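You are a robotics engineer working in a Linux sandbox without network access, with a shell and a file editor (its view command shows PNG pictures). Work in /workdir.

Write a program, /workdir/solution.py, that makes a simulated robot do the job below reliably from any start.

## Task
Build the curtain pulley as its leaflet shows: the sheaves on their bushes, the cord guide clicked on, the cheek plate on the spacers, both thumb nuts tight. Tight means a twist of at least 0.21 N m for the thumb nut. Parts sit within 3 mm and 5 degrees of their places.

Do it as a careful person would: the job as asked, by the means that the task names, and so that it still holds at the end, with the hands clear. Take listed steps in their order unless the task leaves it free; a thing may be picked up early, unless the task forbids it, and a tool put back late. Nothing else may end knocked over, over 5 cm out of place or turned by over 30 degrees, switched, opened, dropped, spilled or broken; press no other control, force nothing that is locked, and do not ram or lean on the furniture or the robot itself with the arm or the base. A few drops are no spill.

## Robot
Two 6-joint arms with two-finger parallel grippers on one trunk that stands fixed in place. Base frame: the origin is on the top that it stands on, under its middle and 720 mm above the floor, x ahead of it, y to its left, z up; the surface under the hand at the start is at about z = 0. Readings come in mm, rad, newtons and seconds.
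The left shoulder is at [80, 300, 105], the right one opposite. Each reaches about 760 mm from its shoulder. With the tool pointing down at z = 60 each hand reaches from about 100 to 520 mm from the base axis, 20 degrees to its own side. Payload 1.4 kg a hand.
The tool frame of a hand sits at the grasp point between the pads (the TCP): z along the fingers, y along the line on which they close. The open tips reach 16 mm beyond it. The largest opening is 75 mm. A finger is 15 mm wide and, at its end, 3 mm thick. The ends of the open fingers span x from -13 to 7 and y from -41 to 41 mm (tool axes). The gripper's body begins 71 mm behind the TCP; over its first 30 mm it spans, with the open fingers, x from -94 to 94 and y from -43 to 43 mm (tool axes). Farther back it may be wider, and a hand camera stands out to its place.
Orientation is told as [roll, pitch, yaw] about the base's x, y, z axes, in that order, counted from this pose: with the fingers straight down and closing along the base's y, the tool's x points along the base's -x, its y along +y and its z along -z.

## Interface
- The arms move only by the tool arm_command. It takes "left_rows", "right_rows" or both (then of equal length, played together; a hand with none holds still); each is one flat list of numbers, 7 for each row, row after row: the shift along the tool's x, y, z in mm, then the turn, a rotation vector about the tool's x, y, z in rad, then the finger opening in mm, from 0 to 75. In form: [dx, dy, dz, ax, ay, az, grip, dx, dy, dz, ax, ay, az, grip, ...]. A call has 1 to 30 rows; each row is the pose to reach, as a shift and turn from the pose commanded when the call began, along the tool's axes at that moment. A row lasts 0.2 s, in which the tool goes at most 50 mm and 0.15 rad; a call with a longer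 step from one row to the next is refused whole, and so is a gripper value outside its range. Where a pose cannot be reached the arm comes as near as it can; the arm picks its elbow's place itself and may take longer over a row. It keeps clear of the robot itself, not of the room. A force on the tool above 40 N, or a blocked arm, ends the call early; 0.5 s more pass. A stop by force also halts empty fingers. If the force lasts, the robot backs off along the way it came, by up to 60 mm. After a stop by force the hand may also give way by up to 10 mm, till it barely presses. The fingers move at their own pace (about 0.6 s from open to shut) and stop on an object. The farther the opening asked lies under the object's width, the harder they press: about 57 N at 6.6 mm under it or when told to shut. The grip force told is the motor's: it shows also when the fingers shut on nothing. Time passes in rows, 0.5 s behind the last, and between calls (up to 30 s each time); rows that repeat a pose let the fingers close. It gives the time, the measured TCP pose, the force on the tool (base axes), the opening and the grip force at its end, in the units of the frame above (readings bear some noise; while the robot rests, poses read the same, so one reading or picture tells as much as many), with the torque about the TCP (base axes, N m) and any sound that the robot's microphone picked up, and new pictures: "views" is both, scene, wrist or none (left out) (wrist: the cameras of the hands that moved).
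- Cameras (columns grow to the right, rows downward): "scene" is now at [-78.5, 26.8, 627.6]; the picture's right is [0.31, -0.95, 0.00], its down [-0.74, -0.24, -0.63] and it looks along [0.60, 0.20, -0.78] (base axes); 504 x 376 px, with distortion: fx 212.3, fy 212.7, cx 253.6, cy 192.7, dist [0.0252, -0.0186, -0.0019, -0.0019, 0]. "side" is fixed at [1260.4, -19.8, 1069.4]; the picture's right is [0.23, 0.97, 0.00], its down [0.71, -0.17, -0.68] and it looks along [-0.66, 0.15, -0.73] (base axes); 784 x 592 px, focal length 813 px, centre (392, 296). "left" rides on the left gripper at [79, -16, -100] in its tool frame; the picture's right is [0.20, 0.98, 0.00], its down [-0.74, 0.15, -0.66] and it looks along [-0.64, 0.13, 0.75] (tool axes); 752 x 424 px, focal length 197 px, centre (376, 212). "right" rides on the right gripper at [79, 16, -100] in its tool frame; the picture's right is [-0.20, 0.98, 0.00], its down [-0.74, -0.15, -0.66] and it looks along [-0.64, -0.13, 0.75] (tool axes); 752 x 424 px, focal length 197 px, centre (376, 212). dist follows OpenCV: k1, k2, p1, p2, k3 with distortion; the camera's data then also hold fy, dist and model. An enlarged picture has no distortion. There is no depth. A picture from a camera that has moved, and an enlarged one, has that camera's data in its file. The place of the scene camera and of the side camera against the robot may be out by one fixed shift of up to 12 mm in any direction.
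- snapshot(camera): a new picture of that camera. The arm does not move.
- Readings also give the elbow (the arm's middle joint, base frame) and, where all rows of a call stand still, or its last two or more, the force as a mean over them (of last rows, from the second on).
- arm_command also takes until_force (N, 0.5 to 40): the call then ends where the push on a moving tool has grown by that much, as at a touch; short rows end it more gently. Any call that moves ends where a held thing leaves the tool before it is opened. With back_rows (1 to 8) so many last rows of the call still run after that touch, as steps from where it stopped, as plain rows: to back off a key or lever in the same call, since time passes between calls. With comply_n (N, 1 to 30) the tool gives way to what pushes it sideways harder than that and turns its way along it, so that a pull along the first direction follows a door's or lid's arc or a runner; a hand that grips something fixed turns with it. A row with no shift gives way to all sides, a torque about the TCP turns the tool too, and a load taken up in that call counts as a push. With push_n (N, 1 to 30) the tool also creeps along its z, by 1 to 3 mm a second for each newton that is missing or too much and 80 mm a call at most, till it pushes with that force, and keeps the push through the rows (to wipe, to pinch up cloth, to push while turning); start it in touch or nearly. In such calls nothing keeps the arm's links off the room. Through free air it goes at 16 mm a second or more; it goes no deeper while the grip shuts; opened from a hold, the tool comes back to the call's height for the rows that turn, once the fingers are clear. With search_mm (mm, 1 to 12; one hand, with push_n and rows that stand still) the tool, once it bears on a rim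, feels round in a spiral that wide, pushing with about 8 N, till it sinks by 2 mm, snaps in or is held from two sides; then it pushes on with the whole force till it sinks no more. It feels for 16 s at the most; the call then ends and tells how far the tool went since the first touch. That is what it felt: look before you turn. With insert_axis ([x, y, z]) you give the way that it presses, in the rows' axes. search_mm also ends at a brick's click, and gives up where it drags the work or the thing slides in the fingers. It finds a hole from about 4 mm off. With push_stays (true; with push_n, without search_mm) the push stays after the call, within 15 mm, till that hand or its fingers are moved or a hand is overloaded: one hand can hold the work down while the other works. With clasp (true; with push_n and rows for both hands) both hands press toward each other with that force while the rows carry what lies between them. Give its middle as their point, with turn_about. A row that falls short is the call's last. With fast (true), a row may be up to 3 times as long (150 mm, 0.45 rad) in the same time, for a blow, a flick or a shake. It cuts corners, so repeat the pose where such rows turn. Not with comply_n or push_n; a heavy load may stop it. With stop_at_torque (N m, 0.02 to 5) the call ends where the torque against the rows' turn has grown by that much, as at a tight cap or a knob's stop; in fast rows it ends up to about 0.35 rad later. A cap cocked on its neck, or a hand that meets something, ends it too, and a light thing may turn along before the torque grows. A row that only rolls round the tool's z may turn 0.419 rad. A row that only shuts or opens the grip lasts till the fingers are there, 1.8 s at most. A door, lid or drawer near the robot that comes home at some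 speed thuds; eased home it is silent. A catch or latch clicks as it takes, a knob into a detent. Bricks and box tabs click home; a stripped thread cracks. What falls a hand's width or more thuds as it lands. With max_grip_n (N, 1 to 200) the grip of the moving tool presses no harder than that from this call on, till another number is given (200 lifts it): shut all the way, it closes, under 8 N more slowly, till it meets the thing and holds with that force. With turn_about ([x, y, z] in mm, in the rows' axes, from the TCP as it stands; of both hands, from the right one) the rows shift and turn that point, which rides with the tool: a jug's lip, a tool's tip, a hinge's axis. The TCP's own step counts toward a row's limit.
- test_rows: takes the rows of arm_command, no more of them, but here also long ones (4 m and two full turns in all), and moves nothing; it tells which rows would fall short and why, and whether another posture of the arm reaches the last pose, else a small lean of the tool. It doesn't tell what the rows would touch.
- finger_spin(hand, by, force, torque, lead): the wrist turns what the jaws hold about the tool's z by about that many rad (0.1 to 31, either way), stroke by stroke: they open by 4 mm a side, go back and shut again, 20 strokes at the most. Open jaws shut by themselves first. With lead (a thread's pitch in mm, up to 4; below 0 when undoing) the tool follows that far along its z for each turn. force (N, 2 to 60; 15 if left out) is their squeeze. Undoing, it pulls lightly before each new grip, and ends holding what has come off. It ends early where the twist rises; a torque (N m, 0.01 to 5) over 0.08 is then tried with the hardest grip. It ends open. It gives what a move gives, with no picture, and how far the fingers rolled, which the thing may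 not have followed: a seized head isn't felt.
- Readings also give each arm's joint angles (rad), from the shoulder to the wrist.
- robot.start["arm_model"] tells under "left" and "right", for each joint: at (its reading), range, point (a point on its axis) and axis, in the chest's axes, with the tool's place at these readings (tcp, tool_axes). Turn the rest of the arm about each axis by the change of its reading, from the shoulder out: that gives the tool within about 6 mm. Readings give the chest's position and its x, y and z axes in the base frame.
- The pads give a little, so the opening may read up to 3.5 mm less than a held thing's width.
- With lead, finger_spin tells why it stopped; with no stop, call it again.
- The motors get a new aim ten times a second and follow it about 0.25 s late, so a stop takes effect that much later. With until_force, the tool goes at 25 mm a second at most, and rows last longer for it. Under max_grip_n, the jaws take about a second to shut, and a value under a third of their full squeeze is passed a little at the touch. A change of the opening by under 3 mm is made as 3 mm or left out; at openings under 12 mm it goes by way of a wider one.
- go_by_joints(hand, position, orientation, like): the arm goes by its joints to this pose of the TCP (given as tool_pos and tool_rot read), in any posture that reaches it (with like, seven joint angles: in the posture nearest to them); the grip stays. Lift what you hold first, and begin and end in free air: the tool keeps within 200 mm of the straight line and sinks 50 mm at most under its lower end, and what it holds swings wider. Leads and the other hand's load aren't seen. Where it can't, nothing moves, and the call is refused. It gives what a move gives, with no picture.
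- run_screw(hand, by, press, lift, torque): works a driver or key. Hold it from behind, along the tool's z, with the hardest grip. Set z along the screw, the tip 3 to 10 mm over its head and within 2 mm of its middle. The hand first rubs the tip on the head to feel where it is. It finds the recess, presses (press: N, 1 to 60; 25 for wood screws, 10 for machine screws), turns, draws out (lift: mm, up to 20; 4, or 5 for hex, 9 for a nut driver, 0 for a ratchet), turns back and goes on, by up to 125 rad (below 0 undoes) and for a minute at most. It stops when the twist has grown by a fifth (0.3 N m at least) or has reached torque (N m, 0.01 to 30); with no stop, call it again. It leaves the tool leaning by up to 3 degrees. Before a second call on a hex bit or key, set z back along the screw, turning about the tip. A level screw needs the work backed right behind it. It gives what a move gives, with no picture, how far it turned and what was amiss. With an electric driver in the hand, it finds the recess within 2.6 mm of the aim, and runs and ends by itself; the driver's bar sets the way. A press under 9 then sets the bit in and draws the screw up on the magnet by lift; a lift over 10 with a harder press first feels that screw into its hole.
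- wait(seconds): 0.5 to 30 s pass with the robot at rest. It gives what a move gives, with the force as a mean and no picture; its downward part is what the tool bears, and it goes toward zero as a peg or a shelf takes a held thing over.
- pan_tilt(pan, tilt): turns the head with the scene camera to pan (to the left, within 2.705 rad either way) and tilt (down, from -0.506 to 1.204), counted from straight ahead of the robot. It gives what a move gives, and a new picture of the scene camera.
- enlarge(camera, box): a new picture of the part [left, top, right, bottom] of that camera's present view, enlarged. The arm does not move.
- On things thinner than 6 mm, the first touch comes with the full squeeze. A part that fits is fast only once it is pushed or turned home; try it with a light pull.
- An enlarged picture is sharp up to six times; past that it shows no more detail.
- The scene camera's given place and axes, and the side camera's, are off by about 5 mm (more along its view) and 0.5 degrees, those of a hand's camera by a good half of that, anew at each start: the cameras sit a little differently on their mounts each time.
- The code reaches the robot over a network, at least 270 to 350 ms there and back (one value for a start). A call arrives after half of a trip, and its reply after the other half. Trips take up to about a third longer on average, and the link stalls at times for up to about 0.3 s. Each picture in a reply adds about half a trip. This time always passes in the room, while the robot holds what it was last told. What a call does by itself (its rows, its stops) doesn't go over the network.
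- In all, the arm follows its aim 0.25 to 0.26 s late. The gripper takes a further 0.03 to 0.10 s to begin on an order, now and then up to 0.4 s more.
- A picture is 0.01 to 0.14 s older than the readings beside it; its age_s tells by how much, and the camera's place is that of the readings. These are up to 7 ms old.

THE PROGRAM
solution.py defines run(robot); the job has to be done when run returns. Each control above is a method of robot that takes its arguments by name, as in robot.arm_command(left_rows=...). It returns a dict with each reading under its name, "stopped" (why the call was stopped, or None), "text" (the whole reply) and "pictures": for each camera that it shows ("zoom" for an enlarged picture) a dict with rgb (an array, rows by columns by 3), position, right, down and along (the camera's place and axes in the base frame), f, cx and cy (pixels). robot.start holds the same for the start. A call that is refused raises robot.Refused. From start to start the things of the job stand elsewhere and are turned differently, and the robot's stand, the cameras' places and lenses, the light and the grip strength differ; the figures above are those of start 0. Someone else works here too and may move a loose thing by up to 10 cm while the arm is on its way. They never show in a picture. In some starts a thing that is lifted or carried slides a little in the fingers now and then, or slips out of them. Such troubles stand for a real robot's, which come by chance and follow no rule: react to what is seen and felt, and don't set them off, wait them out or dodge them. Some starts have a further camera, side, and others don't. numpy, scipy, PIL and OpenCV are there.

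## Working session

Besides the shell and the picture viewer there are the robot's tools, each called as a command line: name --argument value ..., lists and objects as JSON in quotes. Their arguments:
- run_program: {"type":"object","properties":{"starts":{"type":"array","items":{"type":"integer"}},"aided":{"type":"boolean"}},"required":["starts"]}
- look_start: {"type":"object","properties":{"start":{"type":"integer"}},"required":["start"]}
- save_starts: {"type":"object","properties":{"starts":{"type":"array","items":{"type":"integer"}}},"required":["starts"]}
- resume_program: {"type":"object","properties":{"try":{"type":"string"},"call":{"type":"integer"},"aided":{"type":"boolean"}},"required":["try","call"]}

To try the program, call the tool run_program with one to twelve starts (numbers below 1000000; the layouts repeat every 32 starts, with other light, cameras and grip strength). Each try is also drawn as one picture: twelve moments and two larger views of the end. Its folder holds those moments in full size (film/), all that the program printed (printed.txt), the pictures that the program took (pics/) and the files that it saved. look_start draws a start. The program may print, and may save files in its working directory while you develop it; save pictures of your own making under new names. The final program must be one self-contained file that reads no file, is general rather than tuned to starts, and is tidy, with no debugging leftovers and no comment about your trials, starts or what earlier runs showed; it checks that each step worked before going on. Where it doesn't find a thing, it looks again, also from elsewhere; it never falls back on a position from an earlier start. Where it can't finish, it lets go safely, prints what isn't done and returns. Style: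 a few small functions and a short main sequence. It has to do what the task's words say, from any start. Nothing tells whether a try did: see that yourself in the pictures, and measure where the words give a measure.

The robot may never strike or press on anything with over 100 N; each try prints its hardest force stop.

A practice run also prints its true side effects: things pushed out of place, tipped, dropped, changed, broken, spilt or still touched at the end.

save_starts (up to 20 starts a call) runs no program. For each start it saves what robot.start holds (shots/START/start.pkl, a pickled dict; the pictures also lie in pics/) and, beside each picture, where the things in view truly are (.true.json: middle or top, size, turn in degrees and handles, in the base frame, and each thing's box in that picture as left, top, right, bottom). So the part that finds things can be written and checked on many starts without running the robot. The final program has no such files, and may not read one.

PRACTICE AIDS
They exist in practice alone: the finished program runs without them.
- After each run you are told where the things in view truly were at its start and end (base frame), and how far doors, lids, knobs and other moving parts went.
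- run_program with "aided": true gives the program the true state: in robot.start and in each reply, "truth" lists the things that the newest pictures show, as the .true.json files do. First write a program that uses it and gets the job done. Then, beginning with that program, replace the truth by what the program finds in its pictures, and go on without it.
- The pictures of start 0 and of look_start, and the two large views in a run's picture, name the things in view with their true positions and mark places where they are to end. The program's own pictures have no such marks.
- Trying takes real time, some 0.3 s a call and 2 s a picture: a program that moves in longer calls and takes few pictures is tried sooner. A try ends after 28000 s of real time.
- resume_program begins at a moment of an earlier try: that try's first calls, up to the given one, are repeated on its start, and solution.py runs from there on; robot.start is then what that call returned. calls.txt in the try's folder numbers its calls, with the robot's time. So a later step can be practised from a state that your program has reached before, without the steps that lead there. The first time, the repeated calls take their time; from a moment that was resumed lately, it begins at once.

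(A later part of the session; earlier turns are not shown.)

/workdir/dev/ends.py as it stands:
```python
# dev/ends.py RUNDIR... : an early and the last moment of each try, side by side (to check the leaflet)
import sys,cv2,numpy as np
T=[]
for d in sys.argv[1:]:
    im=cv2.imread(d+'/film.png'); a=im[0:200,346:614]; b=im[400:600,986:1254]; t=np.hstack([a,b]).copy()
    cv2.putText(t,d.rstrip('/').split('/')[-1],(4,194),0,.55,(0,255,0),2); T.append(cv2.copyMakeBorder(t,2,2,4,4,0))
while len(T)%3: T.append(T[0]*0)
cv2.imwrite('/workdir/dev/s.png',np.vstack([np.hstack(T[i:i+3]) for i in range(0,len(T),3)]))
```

View /workdir/dev/s.png

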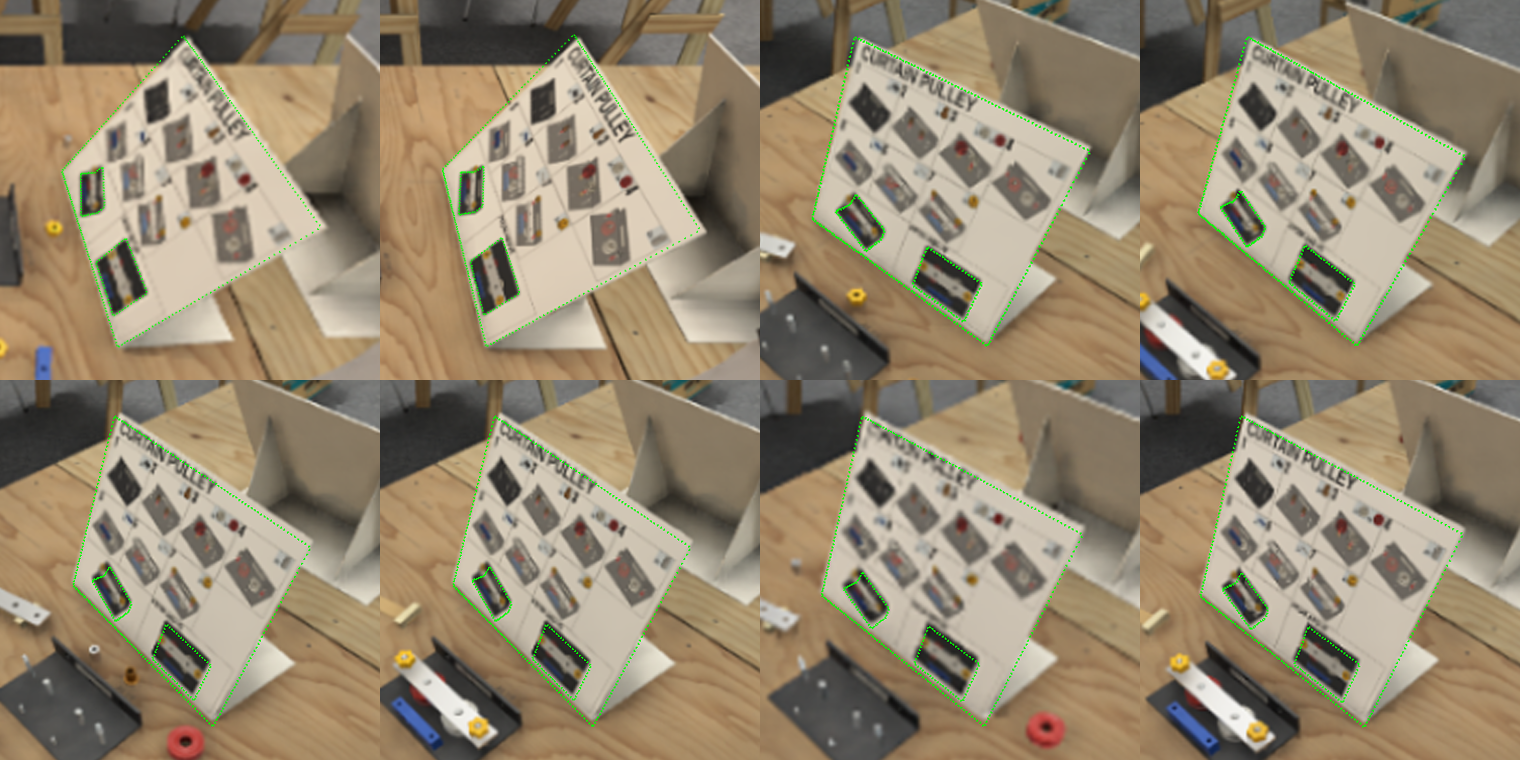

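```bash
cd /workdir/dev; python3 - <<'EOF'
import cv2,glob,numpy as np
T=[]
for n in (547,553,565,550):
    F=sorted(glob.glob('../runs/074_start%d/film/*.png'%n)); a,b=(cv2.imread(f)[:260,150:588] for f in (F[1],F[-1]))
    a,b=(cv2.cvtColor(x,cv2.COLOR_BGR2GRAY).astype(float) for x in (a,b)); b*=a.mean()/b.mean()
    T.append(cv2.resize(np.dstack([b,b,a]).clip(0,255).astype(np.uint8),None,fx=1.7,fy=1.7,interpolation=cv2.INTER_CUBIC))
cv2.imwrite('s.png',np.vstack([np.hstack(T[:2]),np.hstack(T[2:])]))
EOF
```

```text
(no output)
```

View /workdir/dev/s.png

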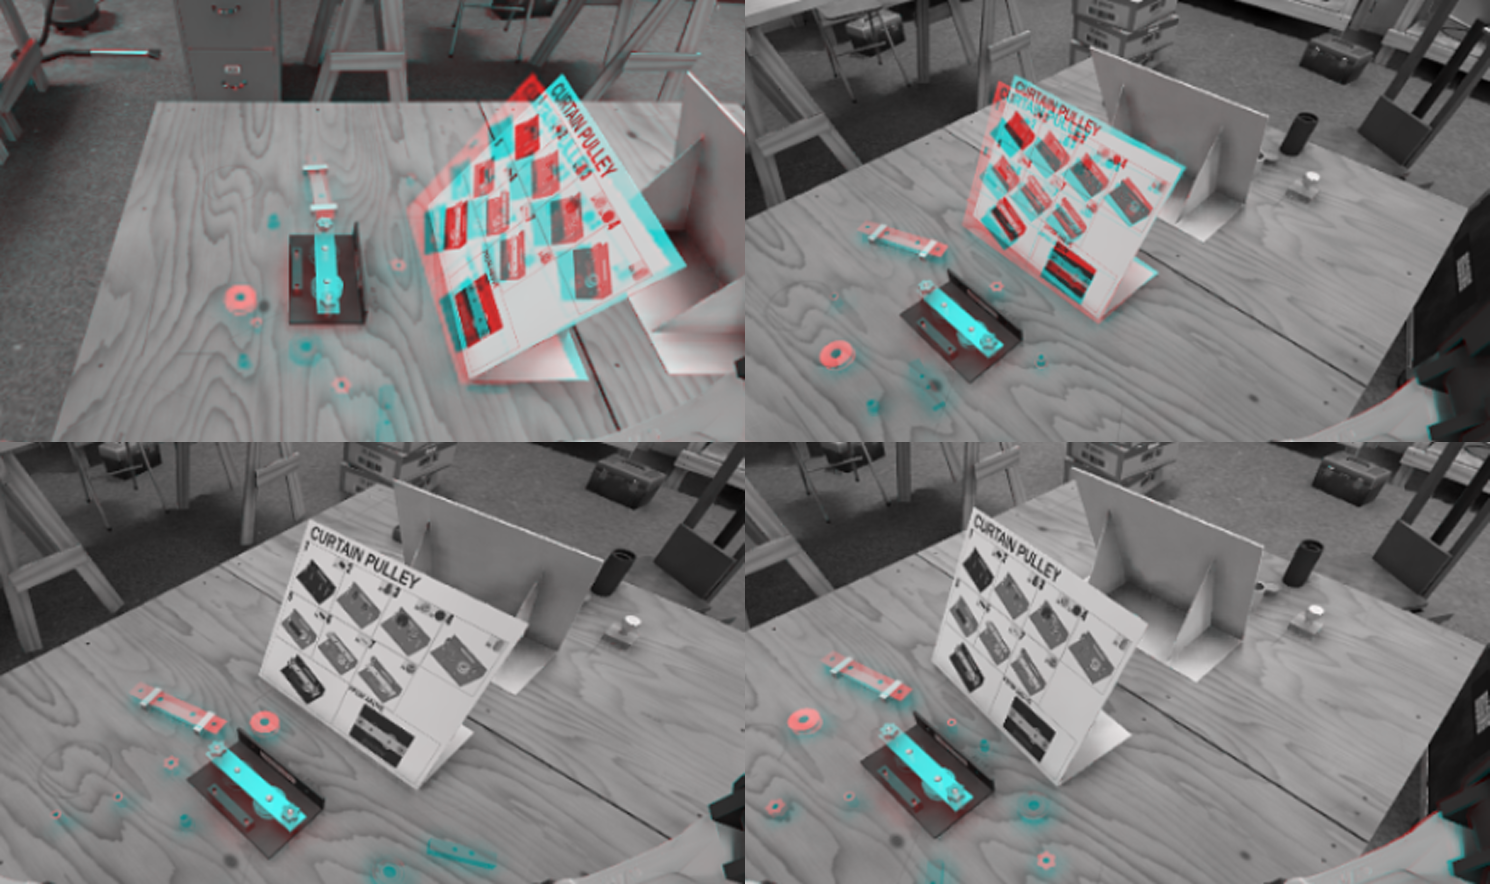

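```bash
cd /workdir; md5sum solution.py solution_074.py
```

```text
f49f6a7f00e730c8175b339832df00f3  solution.py
f49f6a7f00e730c8175b339832df00f3  solution_074.py
```

run_program --starts '[567,568,569,570,571,572,573,574,575,576,579,585]'

```text
start 567: the program ran to its end; ended at 2455 s after 1311 calls; force stops 0; side effects: none; picture: runs/075_start567/film.png
truly, at the start (base frame, mm): bronze bush middle [251.0, -333.0, 12.0], turned 126.0 degrees; red sheave wheel middle [170.0, -220.0, 9.0], turned 139.0 degrees; spacer sleeve middle [336.0, 55.0, 12.0], turned 14.0 degrees; bronze bush middle [334.0, -338.0, 12.0], turned 170.0 degrees; white sheave wheel middle [105.0, 78.0, 9.0], turned -83.0 degrees; spacer sleeve middle [233.0, -32.0, 12.0], turned -55.0 degrees; cheek plate middle [400.0, 176.0, 19.0], turned -100.0 degrees; thumb nut middle [212.0, 113.0, 9.0], turned 53.0 degrees; thumb nut middle [256.0, -408.0, 9.0], turned 37.0 degrees; cord guide middle [431.0, -284.0, 9.0], turned -168.0 degrees; batten rest middle [400.0, 176.0, 8.0], turned -100.0 degrees; pulley frame middle [359.0, -130.0, 29.0], turned -90.0 degrees; curtain pulley leaflet middle [625.0, -125.0, 133.0], turned -96.0 degrees
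truly, at the end (base frame, mm): bronze bush middle [359.0, -89.0, 20.0], turned 169.0 degrees; red sheave wheel middle [359.0, -89.0, 21.0], turned -148.0 degrees; spacer sleeve middle [360.0, -222.0, 20.0], turned 30.0 degrees; bronze bush middle [359.0, -171.0, 20.0], turned -144.0 degrees; white sheave wheel middle [359.0, -171.0, 21.0], turned -54.0 degrees; spacer sleeve middle [360.0, -38.0, 20.0], turned 3.0 degrees; cheek plate middle [360.0, -129.0, 35.0], turned -90.0 degrees; thumb nut middle [360.0, -38.0, 47.0], turned 47.0 degrees; thumb nut middle [360.0, -222.0, 47.0], turned 60.0 degrees; cord guide middle [307.0, -130.0, 19.0], turned 90.0 degrees
Trouble: the right arm was stopped: stopped in row 12 (right hand): the held thing left the tool; the commanded pose is now the measured one.
Trouble: the right arm was stopped: stopped in row 1 (right hand): the held thing left the tool; the commanded pose is now the measured one.
Trouble: the right arm was stopped: stopped in row 7 (right hand): the held thing left the tool; the commanded pose is now the measured one.
Trouble: the cord guide is not where it was.
Trouble: the cord guide is not where it was.
The thumb nut is tight at 0.53 N m.
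The thumb nut is tight at 0.41 N m.
The pulley is built.

start 568: the program ran to its end; ended at 1545 s after 813 calls; force stops 0; side effects: none; picture: runs/075_start568/film.png
truly, at the start (base frame, mm): bronze bush middle [381.0, -261.0, 12.0], turned 66.0 degrees; red sheave wheel middle [205.0, -277.0, 9.0], turned 21.0 degrees; spacer sleeve middle [309.0, 148.0, 12.0], turned 177.0 degrees; bronze bush middle [214.0, 50.0, 12.0], turned 82.0 degrees; white sheave wheel middle [219.0, -74.0, 9.0], turned 15.0 degrees; spacer sleeve middle [472.0, 32.0, 12.0], turned 18.0 degrees; cheek plate middle [458.0, 265.0, 19.0], turned -102.0 degrees; thumb nut middle [191.0, 265.0, 9.0], turned 113.0 degrees; thumb nut middle [326.0, -264.0, 9.0], turned -44.0 degrees; cord guide middle [549.0, -278.0, 9.0], turned 140.0 degrees; batten rest middle [458.0, 265.0, 8.0], turned -102.0 degrees; pulley frame middle [359.0, -30.0, 29.0], turned -90.0 degrees; curtain pulley leaflet middle [624.0, 34.0, 133.0], turned -87.0 degrees
truly, at the end (base frame, mm): bronze bush middle [360.0, -71.0, 20.0], turned 97.0 degrees; red sheave wheel middle [360.0, 11.0, 20.0], turned 96.0 degrees; spacer sleeve middle [360.0, 62.0, 20.0], turned 133.0 degrees; bronze bush middle [360.0, 11.0, 20.0], turned 96.0 degrees; white sheave wheel middle [361.0, -70.0, 20.0], turned -1.0 degrees; spacer sleeve middle [360.0, -122.0, 20.0], turned 64.0 degrees; cheek plate middle [360.0, -31.0, 35.0], turned 90.0 degrees; thumb nut middle [360.0, 62.0, 47.0], turned 10.0 degrees; thumb nut middle [360.0, -122.0, 47.0], turned -44.0 degrees; cord guide middle [307.0, -30.0, 19.0], turned -90.0 degrees
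The thumb nut is tight at 0.50 N m.
The thumb nut is tight at 0.44 N m.
The pulley is built.

start 569: the program ran to its end; ended at 1442 s after 819 calls; force stops 0; side effects: none; picture: runs/075_start569/film.png
truly, at the start (base frame, mm): bronze bush middle [193.0, -398.0, 12.0], turned -88.0 degrees; red sheave wheel middle [350.0, -354.0, 9.0], turned -103.0 degrees; spacer sleeve middle [169.0, 229.0, 12.0], turned 100.0 degrees; bronze bush middle [483.0, -225.0, 12.0], turned 147.0 degrees; white sheave wheel middle [200.0, 76.0, 9.0], turned 89.0 degrees; spacer sleeve middle [366.0, -295.0, 12.0], turned 177.0 degrees; cheek plate middle [370.0, 105.0, 19.0], turned -60.0 degrees; thumb nut middle [196.0, -3.0, 9.0], turned -82.0 degrees; thumb nut middle [214.0, -487.0, 9.0], turned -19.0 degrees; cord guide middle [480.0, -452.0, 9.0], turned 142.0 degrees; pulley frame middle [359.0, -130.0, 29.0], turned -90.0 degrees; batten rest middle [370.0, 105.0, 8.0], turned -60.0 degrees; curtain pulley leaflet middle [643.0, -100.0, 133.0], turned -89.0 degrees
truly, at the end (base frame, mm): bronze bush middle [360.0, -89.0, 20.0], turned 4.0 degrees; red sheave wheel middle [359.0, -90.0, 21.0], turned 4.0 degrees; spacer sleeve middle [360.0, -222.0, 20.0], turned 94.0 degrees; bronze bush middle [360.0, -171.0, 20.0], turned 101.0 degrees; white sheave wheel middle [360.0, -171.0, 20.0], turned 43.0 degrees; spacer sleeve middle [359.0, -39.0, 20.0], turned -108.0 degrees; cheek plate middle [360.0, -130.0, 35.0], turned 90.0 degrees; thumb nut middle [360.0, -38.0, 47.0], turned -125.0 degrees; thumb nut middle [360.0, -222.0, 47.0], turned 25.0 degrees; cord guide middle [307.0, -130.0, 19.0], turned -90.0 degrees
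The thumb nut is tight at 0.49 N m.
The thumb nut is tight at 0.49 N m.
The pulley is built.

start 570: the program ran to its end; ended at 1895 s after 1023 calls; force stops 0; side effects: none; picture: runs/075_start570/film.png
truly, at the start (base frame, mm): bronze bush middle [225.0, 15.0, 12.0], turned -45.0 degrees; red sheave wheel middle [101.0, -49.0, 9.0], turned 140.0 degrees; spacer sleeve middle [367.0, 468.0, 12.0], turned 93.0 degrees; bronze bush middle [238.0, -115.0, 12.0], turned 16.0 degrees; white sheave wheel middle [283.0, 427.0, 9.0], turned -121.0 degrees; spacer sleeve middle [453.0, 157.0, 12.0], turned -9.0 degrees; cheek plate middle [570.0, 270.0, 19.0], turned -124.0 degrees; thumb nut middle [566.0, 405.0, 9.0], turned -47.0 degrees; thumb nut middle [156.0, -170.0, 9.0], turned -71.0 degrees; cord guide middle [109.0, 163.0, 9.0], turned -147.0 degrees; curtain pulley leaflet middle [495.0, -80.0, 133.0], turned -139.0 degrees; pinspot leaflet middle [761.0, -309.0, 133.0], turned 45.0 degrees
truly, at the end (base frame, mm): bronze bush middle [274.0, 120.0, 20.0], turned 14.0 degrees; red sheave wheel middle [333.0, 177.0, 20.0], turned -155.0 degrees; spacer sleeve middle [369.0, 213.0, 20.0], turned 143.0 degrees; bronze bush middle [333.0, 177.0, 20.0], turned 57.0 degrees; white sheave wheel middle [274.0, 119.0, 20.0], turned -93.0 degrees; spacer sleeve middle [238.0, 84.0, 20.0], turned -54.0 degrees; cheek plate middle [304.0, 150.0, 35.0], turned -135.0 degrees; thumb nut middle [239.0, 84.0, 47.0], turned -23.0 degrees; thumb nut middle [369.0, 214.0, 47.0], turned 76.0 degrees; cord guide middle [266.0, 186.0, 19.0], turned 45.0 degrees
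Trouble: the left arm was stopped: stopped in row 13 (left hand): the held thing left the tool; the commanded pose is now the measured one.
Trouble: the left arm was stopped: stopped in row 10 (left hand): the held thing left the tool; the commanded pose is now the measured one.
Trouble: the cord guide is not where it was.
The thumb nut is tight at 0.52 N m.
The thumb nut is tight at 0.51 N m.
The pulley is built.

start 571: the program ran to its end; ended at 1678 s after 935 calls; force stops 0; side effects: none; picture: runs/075_start571/film.png
truly, at the start (base frame, mm): bronze bush middle [239.0, -22.0, 12.0], turned 14.0 degrees; red sheave wheel middle [249.0, -248.0, 9.0], turned 101.0 degrees; spacer sleeve middle [244.0, 197.0, 12.0], turned -30.0 degrees; bronze bush middle [254.0, 47.0, 12.0], turned -85.0 degrees; white sheave wheel middle [351.0, 149.0, 9.0], turned 180.0 degrees; spacer sleeve middle [169.0, 237.0, 12.0], turned 127.0 degrees; cheek plate middle [461.0, 255.0, 19.0], turned -75.0 degrees; thumb nut middle [240.0, 97.0, 9.0], turned -8.0 degrees; thumb nut middle [387.0, -318.0, 9.0], turned 162.0 degrees; cord guide middle [387.0, -210.0, 9.0], turned -145.0 degrees; batten rest middle [461.0, 255.0, 8.0], turned -75.0 degrees; pulley frame middle [359.0, -30.0, 29.0], turned -90.0 degrees; curtain pulley leaflet middle [639.0, -75.0, 133.0], turned -94.0 degrees
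truly, at the end (base frame, mm): bronze bush middle [360.0, 10.0, 20.0], turned 90.0 degrees; red sheave wheel middle [360.0, 11.0, 21.0], turned 149.0 degrees; spacer sleeve middle [359.0, 62.0, 20.0], turned -90.0 degrees; bronze bush middle [360.0, -71.0, 20.0], turned -151.0 degrees; white sheave wheel middle [360.0, -71.0, 20.0], turned 165.0 degrees; spacer sleeve middle [359.0, -122.0, 20.0], turned 178.0 degrees; cheek plate middle [359.0, -30.0, 35.0], turned -90.0 degrees; thumb nut middle [360.0, 62.0, 47.0], turned -18.0 degrees; thumb nut middle [360.0, -122.0, 47.0], turned 177.0 degrees; cord guide middle [307.0, -30.0, 19.0], turned -90.0 degrees
The thumb nut is tight at 0.47 N m.
The thumb nut is tight at 0.44 N m.
The pulley is built.

start 572: the program ran to its end; ended at 1479 s after 847 calls; force stops 1, the hardest at 40 N; side effects: none; picture: runs/075_start572/film.png
truly, at the start (base frame, mm): bronze bush middle [216.0, 79.0, 12.0], turned 153.0 degrees; red sheave wheel middle [330.0, -221.0, 9.0], turned 106.0 degrees; spacer sleeve middle [252.0, 242.0, 12.0], turned -151.0 degrees; bronze bush middle [73.0, -57.0, 12.0], turned -121.0 degrees; white sheave wheel middle [309.0, 335.0, 9.0], turned -20.0 degrees; spacer sleeve middle [592.0, 196.0, 12.0], turned 47.0 degrees; cheek plate middle [589.0, 287.0, 19.0], turned -126.0 degrees; thumb nut middle [472.0, 361.0, 9.0], turned -130.0 degrees; thumb nut middle [194.0, 202.0, 9.0], turned 178.0 degrees; cord guide middle [152.0, 100.0, 9.0], turned 24.0 degrees; pulley frame middle [374.0, 149.0, 29.0], turned -135.0 degrees; batten rest middle [589.0, 287.0, 8.0], turned -126.0 degrees; curtain pulley leaflet middle [622.0, -13.0, 133.0], turned -131.0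 degrees; pinspot leaflet middle [832.0, -309.0, 133.0], turned 45.0 degrees
truly, at the end (base frame, mm): bronze bush middle [403.0, 178.0, 20.0], turned -179.0 degrees; red sheave wheel middle [402.0, 179.0, 20.0], turned -133.0 degrees; spacer sleeve middle [438.0, 214.0, 20.0], turned -76.0 degrees; bronze bush middle [345.0, 120.0, 20.0], turned -102.0 degrees; white sheave wheel middle [345.0, 120.0, 20.0], turned -49.0 degrees; spacer sleeve middle [310.0, 84.0, 20.0], turned 92.0 degrees; cheek plate middle [373.0, 149.0, 35.0], turned -135.0 degrees; thumb nut middle [439.0, 214.0, 47.0], turned -164.0 degrees; thumb nut middle [309.0, 84.0, 47.0], turned 137.0 degrees; cord guide middle [336.0, 186.0, 19.0], turned 45.0 degrees
The thumb nut is tight at 0.47 N m.
The thumb nut is tight at 0.41 N m.
The pulley is built.

start 573: the program ran to its end; ended at 1599 s after 821 calls; force stops 0; side effects: none; picture: runs/075_start573/film.png
truly, at the start (base frame, mm): bronze bush middle [353.0, 282.0, 12.0], turned -24.0 degrees; red sheave wheel middle [197.0, -76.0, 9.0], turned -124.0 degrees; spacer sleeve middle [492.0, 114.0, 12.0], turned 13.0 degrees; bronze bush middle [160.0, -235.0, 12.0], turned 26.0 degrees; white sheave wheel middle [176.0, 190.0, 9.0], turned 40.0 degrees; spacer sleeve middle [466.0, 187.0, 12.0], turned 137.0 degrees; cheek plate middle [537.0, 315.0, 19.0], turned -100.0 degrees; thumb nut middle [325.0, 330.0, 9.0], turned 55.0 degrees; thumb nut middle [191.0, 31.0, 9.0], turned -135.0 degrees; cord guide middle [37.0, -119.0, 9.0], turned 157.0 degrees; batten rest middle [537.0, 315.0, 8.0], turned -100.0 degrees; pulley frame middle [339.0, 114.0, 29.0], turned -135.0 degrees; curtain pulley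 leaflet middle [570.0, -66.0, 133.0], turned -134.0 degrees; pinspot leaflet middle [796.0, -344.0, 133.0], turned 45.0 degrees
truly, at the end (base frame, mm): bronze bush middle [368.0, 142.0, 20.0], turned -84.0 degrees; red sheave wheel middle [368.0, 142.0, 20.0], turned -65.0 degrees; spacer sleeve middle [405.0, 179.0, 20.0], turned 75.0 degrees; bronze bush middle [311.0, 84.0, 20.0], turned -152.0 degrees; white sheave wheel middle [310.0, 84.0, 20.0], turned 39.0 degrees; spacer sleeve middle [274.0, 48.0, 20.0], turned 141.0 degrees; cheek plate middle [339.0, 113.0, 35.0], turned 45.0 degrees; thumb nut middle [274.0, 48.0, 47.0], turned -17.0 degrees; thumb nut middle [404.0, 178.0, 47.0], turned -109.0 degrees; cord guide middle [302.0, 151.0, 19.0], turned -135.0 degrees
The thumb nut is tight at 0.50 N m.
The thumb nut is tight at 0.41 N m.
The pulley is built.

start 574: the program ran to its end; ended at 1710 s after 938 calls; force stops 0; side effects: none; picture: runs/075_start574/film.png
truly, at the start (base frame, mm): bronze bush middle [153.0, 28.0, 12.0], turned 17.0 degrees; red sheave wheel middle [245.0, -193.0, 9.0], turned 6.0 degrees; spacer sleeve middle [419.0, 117.0, 12.0], turned 71.0 degrees; bronze bush middle [311.0, 139.0, 12.0], turned 155.0 degrees; white sheave wheel middle [315.0, 291.0, 9.0], turned 44.0 degrees; spacer sleeve middle [506.0, 210.0, 12.0], turned 148.0 degrees; cheek plate middle [431.0, 256.0, 19.0], turned -76.0 degrees; thumb nut middle [128.0, 85.0, 9.0], turned 71.0 degrees; thumb nut middle [395.0, -284.0, 9.0], turned -142.0 degrees; cord guide middle [206.0, -293.0, 9.0], turned -3.0 degrees; batten rest middle [431.0, 256.0, 8.0], turned -76.0 degrees; pulley frame middle [359.0, -30.0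, 29.0], turned -90.0 degrees; curtain pulley leaflet middle [651.0, -9.0, 133.0], turned -93.0 degrees
truly, at the end (base frame, mm): bronze bush middle [360.0, 11.0, 20.0], turned 49.0 degrees; red sheave wheel middle [361.0, 11.0, 20.0], turned 22.0 degrees; spacer sleeve middle [359.0, -121.0, 20.0], turned 73.0 degrees; bronze bush middle [360.0, -71.0, 20.0], turned 21.0 degrees; white sheave wheel middle [360.0, -71.0, 20.0], turned -18.0 degrees; spacer sleeve middle [360.0, 62.0, 20.0], turned 89.0 degrees; cheek plate middle [360.0, -30.0, 35.0], turned -90.0 degrees; thumb nut middle [360.0, 62.0, 47.0], turned 62.0 degrees; thumb nut middle [360.0, -122.0, 47.0], turned -141.0 degrees; cord guide middle [307.0, -30.0, 19.0], turned 90.0 degrees
The thumb nut is tight at 0.48 N m.
The thumb nut is tight at 0.47 N m.
The pulley is built.

start 575: the program ran to its end; ended at 2373 s after 1183 calls; force stops 0; side effects: none; picture: runs/075_start575/film.png
truly, at the start (base frame, mm): bronze bush middle [135.0, -42.0, 12.0], turned 19.0 degrees; red sheave wheel middle [78.0, 49.0, 9.0], turned 139.0 degrees; spacer sleeve middle [446.0, 250.0, 12.0], turned -29.0 degrees; bronze bush middle [42.0, -117.0, 12.0], turned -3.0 degrees; white sheave wheel middle [232.0, 217.0, 9.0], turned -142.0 degrees; spacer sleeve middle [305.0, 310.0, 12.0], turned -161.0 degrees; cheek plate middle [585.0, 226.0, 19.0], turned -145.0 degrees; thumb nut middle [679.0, 149.0, 9.0], turned -154.0 degrees; thumb nut middle [262.0, -98.0, 9.0], turned 100.0 degrees; cord guide middle [173.0, -156.0, 9.0], turned -137.0 degrees; batten rest middle [585.0, 226.0, 8.0], turned -145.0 degrees; pulley frame middle [303.0, 78.0, 29.0], turned -135.0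 degrees; curtain pulley leaflet middle [520.0, -70.0, 133.0], turned -138.0 degrees; pinspot leaflet middle [761.0, -379.0, 133.0], turned 45.0 degrees
truly, at the end (base frame, mm): bronze bush middle [332.0, 107.0, 20.0], turned 49.0 degrees; red sheave wheel middle [332.0, 107.0, 20.0], turned -131.0 degrees; spacer sleeve middle [239.0, 13.0, 20.0], turned -118.0 degrees; bronze bush middle [275.0, 49.0, 20.0], turned 159.0 degrees; white sheave wheel middle [275.0, 49.0, 20.0], turned -130.0 degrees; spacer sleeve middle [369.0, 143.0, 20.0], turned -134.0 degrees; cheek plate middle [304.0, 79.0, 35.0], turned -135.0 degrees; thumb nut middle [239.0, 13.0, 47.0], turned 31.0 degrees; thumb nut middle [369.0, 143.0, 47.0], turned 115.0 degrees; cord guide middle [266.0, 115.0, 19.0], turned 45.0 degrees
The thumb nut is tight at 0.65 N m.
Trouble: the thumb nut is not seen on its pins.
Trouble: the thumb nut is not where it was.
The thumb nut is tight at 0.41 N m.
The pulley is built.

start 576: the program ran to its end; ended at 1762 s after 938 calls; force stops 0; side effects: none; picture: runs/075_start576/film.png
truly, at the start (base frame, mm): bronze bush middle [317.0, -125.0, 12.0], turned -137.0 degrees; red sheave wheel middle [146.0, 244.0, 9.0], turned -88.0 degrees; spacer sleeve middle [230.0, 284.0, 12.0], turned -103.0 degrees; bronze bush middle [274.0, 15.0, 12.0], turned -52.0 degrees; white sheave wheel middle [560.0, 341.0, 9.0], turned 157.0 degrees; spacer sleeve middle [519.0, 101.0, 12.0], turned -141.0 degrees; cheek plate middle [664.0, 252.0, 19.0], turned -137.0 degrees; thumb nut middle [416.0, 346.0, 9.0], turned -106.0 degrees; thumb nut middle [193.0, 42.0, 9.0], turned 94.0 degrees; cord guide middle [149.0, -48.0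, 9.0], turned -129.0 degrees; pulley frame middle [374.0, 149.0, 29.0], turned -135.0 degrees; batten rest middle [664.0, 252.0, 8.0], turned -137.0 degrees; curtain pulley leaflet middle [650.0, 9.0, 133.0], turned -139.0 degrees; pinspot leaflet middle [832.0, -309.0, 133.0], turned 45.0 degrees
truly, at the end (base frame, mm): bronze bush middle [346.0, 120.0, 20.0], turned -106.0 degrees; red sheave wheel middle [402.0, 178.0, 21.0], turned -70.0 degrees; spacer sleeve middle [440.0, 214.0, 20.0], turned -105.0 degrees; bronze bush middle [403.0, 178.0, 20.0], turned -6.0 degrees; white sheave wheel middle [345.0, 120.0, 21.0], turned 141.0 degrees; spacer sleeve middle [310.0, 83.0, 20.0], turned -76.0 degrees; cheek plate middle [374.0, 149.0, 35.0], turned -135.0 degrees; thumb nut middle [309.0, 84.0, 47.0], turned -161.0 degrees; thumb nut middle [439.0, 214.0, 47.0], turned 132.0 degrees; cord guide middle [337.0, 186.0, 19.0], turned 45.0 degrees
The thumb nut is tight at 0.42 N m.
The thumb nut is tight at 0.41 N m.
The pulley is built.

start 579: the program ran to its end; ended at 2227 s after 1258 calls; force stops 0; side effects: none; picture: runs/075_start579/film.png
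truly, at the start (base frame, mm): bronze bush middle [616.0, 40.0, 12.0], turned -144.0 degrees; red sheave wheel middle [304.0, -21.0, 9.0], turned -173.0 degrees; spacer sleeve middle [351.0, 62.0, 12.0], turned 28.0 degrees; bronze bush middle [281.0, 81.0, 12.0], turned -118.0 degrees; white sheave wheel middle [410.0, 95.0, 9.0], turned 88.0 degrees; spacer sleeve middle [749.0, -262.0, 12.0], turned 76.0 degrees; cheek plate middle [721.0, -57.0, 19.0], turned -175.0 degrees; thumb nut middle [488.0, -198.0, 9.0], turned 17.0 degrees; thumb nut middle [233.0, -76.0, 9.0], turned 89.0 degrees; cord guide middle [182.0, -142.0, 9.0], turned 171.0 degrees; curtain pulley leaflet middle [455.0, -349.0, 133.0], turned -176.0 degrees; pulley frame middle [470.0, -59.0, 29.0], turned -180.0 degrees; batten rest middle [721.0, -57.0, 8.0], turned -175.0 degrees
truly, at the end (base frame, mm): bronze bush middle [429.0, -60.0, 20.0], turned 168.0 degrees; red sheave wheel middle [512.0, -61.0, 20.0], turned 162.0 degrees; spacer sleeve middle [562.0, -60.0, 20.0], turned 64.0 degrees; bronze bush middle [512.0, -60.0, 20.0], turned -138.0 degrees; white sheave wheel middle [430.0, -60.0, 21.0], turned 72.0 degrees; spacer sleeve middle [378.0, -59.0, 20.0], turned 60.0 degrees; cheek plate middle [470.0, -60.0, 35.0], turned 180.0 degrees; thumb nut middle [562.0, -60.0, 47.0], turned 11.0 degrees; thumb nut middle [378.0, -59.0, 47.0], turned 144.0 degrees; cord guide middle [470.0, -7.0, 19.0], turned 180.0 degrees
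Trouble: the bush is not where it was.
The thumb nut is tight at 0.48 N m.
Trouble: the thumb nut did not go on.
The thumb nut is tight at 0.45 N m.
The pulley is built.

start 585: the program ran to its end; ended at 1444 s after 717 calls; force stops 0; side effects: none; picture: runs/075_start585/film.png
truly, at the start (base frame, mm): bronze bush middle [293.0, -10.0, 12.0], turned -24.0 degrees; red sheave wheel middle [95.0, 62.0, 9.0], turned 63.0 degrees; spacer sleeve middle [438.0, 406.0, 12.0], turned -173.0 degrees; bronze bush middle [203.0, 278.0, 12.0], turned 45.0 degrees; white sheave wheel middle [306.0, 368.0, 9.0], turned -144.0 degrees; spacer sleeve middle [744.0, 159.0, 12.0], turned -18.0 degrees; cheek plate middle [612.0, 303.0, 19.0], turned -113.0 degrees; thumb nut middle [470.0, 81.0, 9.0], turned -149.0 degrees; thumb nut middle [111.0, 180.0, 9.0], turned 122.0 degrees; cord guide middle [246.0, 195.0, 9.0], turned -147.0 degrees; pulley frame middle [374.0, 149.0, 29.0], turned -135.0 degrees; batten rest middle [612.0, 303.0, 8.0], turned -113.0 degrees; curtain pulley leaflet middle [597.0, -42.0, 133.0], turned -134.0 degrees; pinspot leaflet middle [832.0, -309.0, 133.0], turned 45.0 degrees
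truly, at the end (base frame, mm): bronze bush middle [403.0, 177.0, 20.0], turned 4.0 degrees; red sheave wheel middle [403.0, 177.0, 20.0], turned -108.0 degrees; spacer sleeve middle [440.0, 214.0, 20.0], turned -161.0 degrees; bronze bush middle [346.0, 120.0, 20.0], turned 46.0 degrees; white sheave wheel middle [345.0, 119.0, 21.0], turned -145.0 degrees; spacer sleeve middle [775.0, 123.0, 9.0], turned 161.0 degrees; cheek plate middle [612.0, 303.0, 19.0], turned -113.0 degrees; thumb nut middle [470.0, 81.0, 9.0], turned -149.0 degrees; thumb nut middle [111.0, 180.0, 9.0], turned 122.0 degrees; cord guide middle [246.0, 195.0, 9.0], turned -147.0 degrees
Trouble: the left arm was stopped: stopped in row 13 (left hand): the held thing left the tool; the commanded pose is now the measured one.
Trouble: the left arm was stopped: stopped in row 5 (left hand): the held thing left the tool; the commanded pose is now the measured one.
Trouble: no spacer is to be found.
Trouble: no hand can bring the spacer to its seat.
Trouble: no hand can bring the spacer to its seat.
Trouble: no hand can bring the spacer to its seat.
Trouble: no hand can bring the spacer to its seat.
Trouble: no hand can bring the spacer to its seat.
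Stopped: the spacer could not be fitted. Not done: spacer, cord guide, cheek plate, thumb nut, thumb nut.
```

```bash
cd /workdir; md5sum solution.py solution_074.py; python3 dev/ends.py runs/075_start*; ls runs/075_start585/film; grep -vc enlarge runs/075_start585/calls.txt; grep -n pan_tilt runs/075_start585/calls.txt | tr '\n' ';'
```

```text
f49f6a7f00e730c8175b339832df00f3  solution.py
f49f6a7f00e730c8175b339832df00f3  solution_074.py
00_0s.png
01_47s.png
02_126s.png
03_219s.png
04_356s.png
05_519s.png
06_801s.png
07_943s.png
08_1167s.png
09_1316s.png
10_1392s.png
11_1444s.png
288
1:1 1.3 s pan_tilt;10:10 36.4 s pan_tilt;34:34 50.6 s pan_tilt;206:206 451.6 s pan_tilt;230:230 466.6 s pan_tilt;380:380 785.7 s pan_tilt;404:404 801.0 s pan_tilt;430:430 876.9 s pan_tilt;454:454 892.2 s pan_tilt;549:549 1166.7 s pan_tilt;573:573 1182.3 s pan_tilt;614:614 1315.8 s pan_tilt;638:638 1331.2 s pan_tilt;640:640 1353.1 s pan_tilt;664:664 1368.6 s pan_tilt;666:666 1391.7 s pan_tilt;690:690 1407.0 s pan_tilt;692:692 1428.3 s pan_tilt;716:716 1443.6 s pan_tilt;
```

View /workdir/dev/s.png

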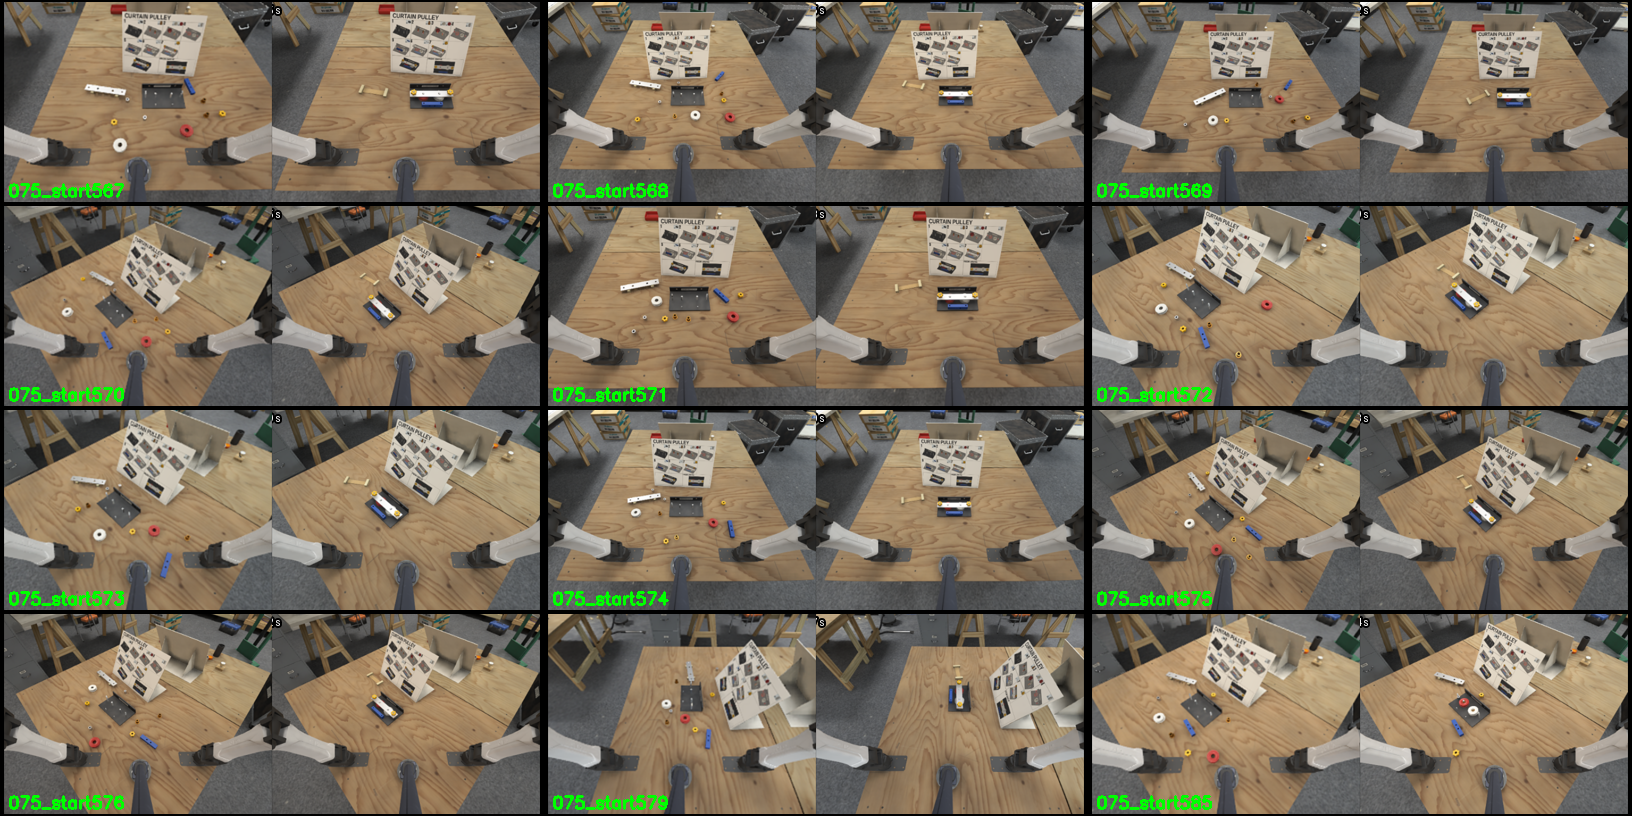

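View /workdir/runs/075_start585/film.png

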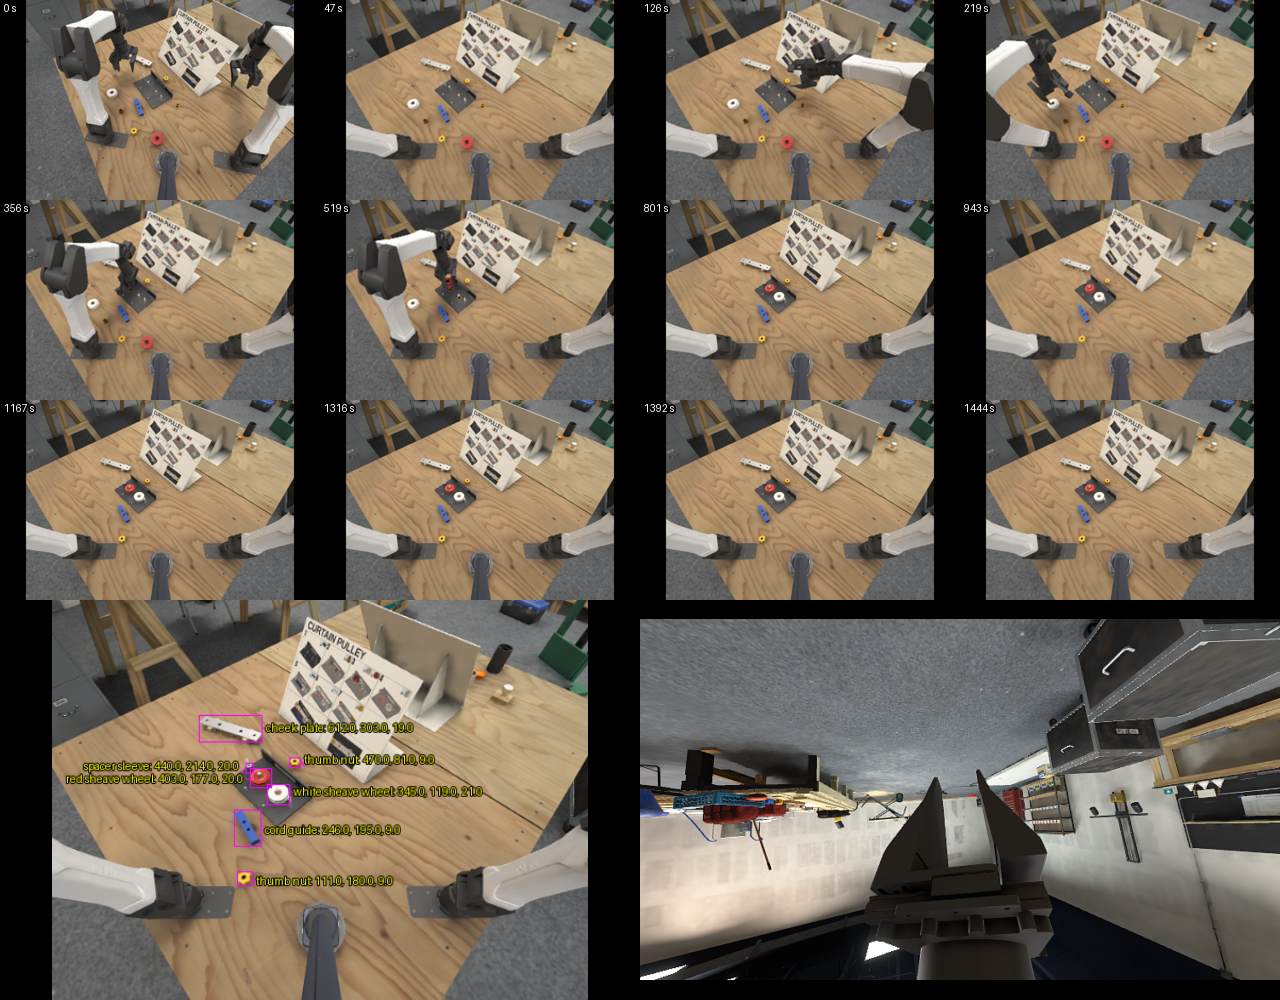

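```bash
cd /workdir; md5sum solution.py solution_074.py; wc -l solution.py; python3 -m py_compile solution.py && echo compiles; grep -nE "open\(|pickle|np\.load|imread|imwrite|truth|\.save\(" solution.py | head; ls runs | tail -30
```

```text
f49f6a7f00e730c8175b339832df00f3  solution.py
f49f6a7f00e730c8175b339832df00f3  solution_074.py
1714 solution.py
compiles
073_start519
073_start520
073_start522
073_start523
073_start526
073_start528
074_start547
074_start550
074_start553
074_start556
074_start557
074_start559
074_start561
074_start562
074_start563
074_start564
074_start565
074_start566
075_start567
075_start568
075_start569
075_start570
075_start571
075_start572
075_start573
075_start574
075_start575
075_start576
075_start579
075_start585
```

```bash
cd /workdir/dev; timeout 500 python3 t_moved2.py ../runs/075_start579 ../runs/075_start585 2>&1 | tail -20; for d in ../runs/075_start579 ../runs/075_start585; do echo == $d; cat $d/printed.txt | tail -40; done
```

```text
0.68 0.76 start579 early middle [ 445. -341.] moved 28 mm, turned -4.2 deg
0.72 0.80 start585 early middle [580. -40.] moved 25 mm, turned -4.5 deg
== ../runs/075_start579
Trouble: the bush is not where it was.
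The thumb nut is tight at 0.48 N m.
Trouble: the thumb nut did not go on.
The thumb nut is tight at 0.45 N m.
The pulley is built.
== ../runs/075_start585
Trouble: the left arm was stopped: stopped in row 13 (left hand): the held thing left the tool; the commanded pose is now the measured one.
Trouble: the left arm was stopped: stopped in row 5 (left hand): the held thing left the tool; the commanded pose is now the measured one.
Trouble: no spacer is to be found.
Trouble: no hand can bring the spacer to its seat.
Trouble: no hand can bring the spacer to its seat.
Trouble: no hand can bring the spacer to its seat.
Trouble: no hand can bring the spacer to its seat.
Trouble: no hand can bring the spacer to its seat.
Stopped: the spacer could not be fitted. Not done: spacer, cord guide, cheek plate, thumb nut, thumb nut.
```

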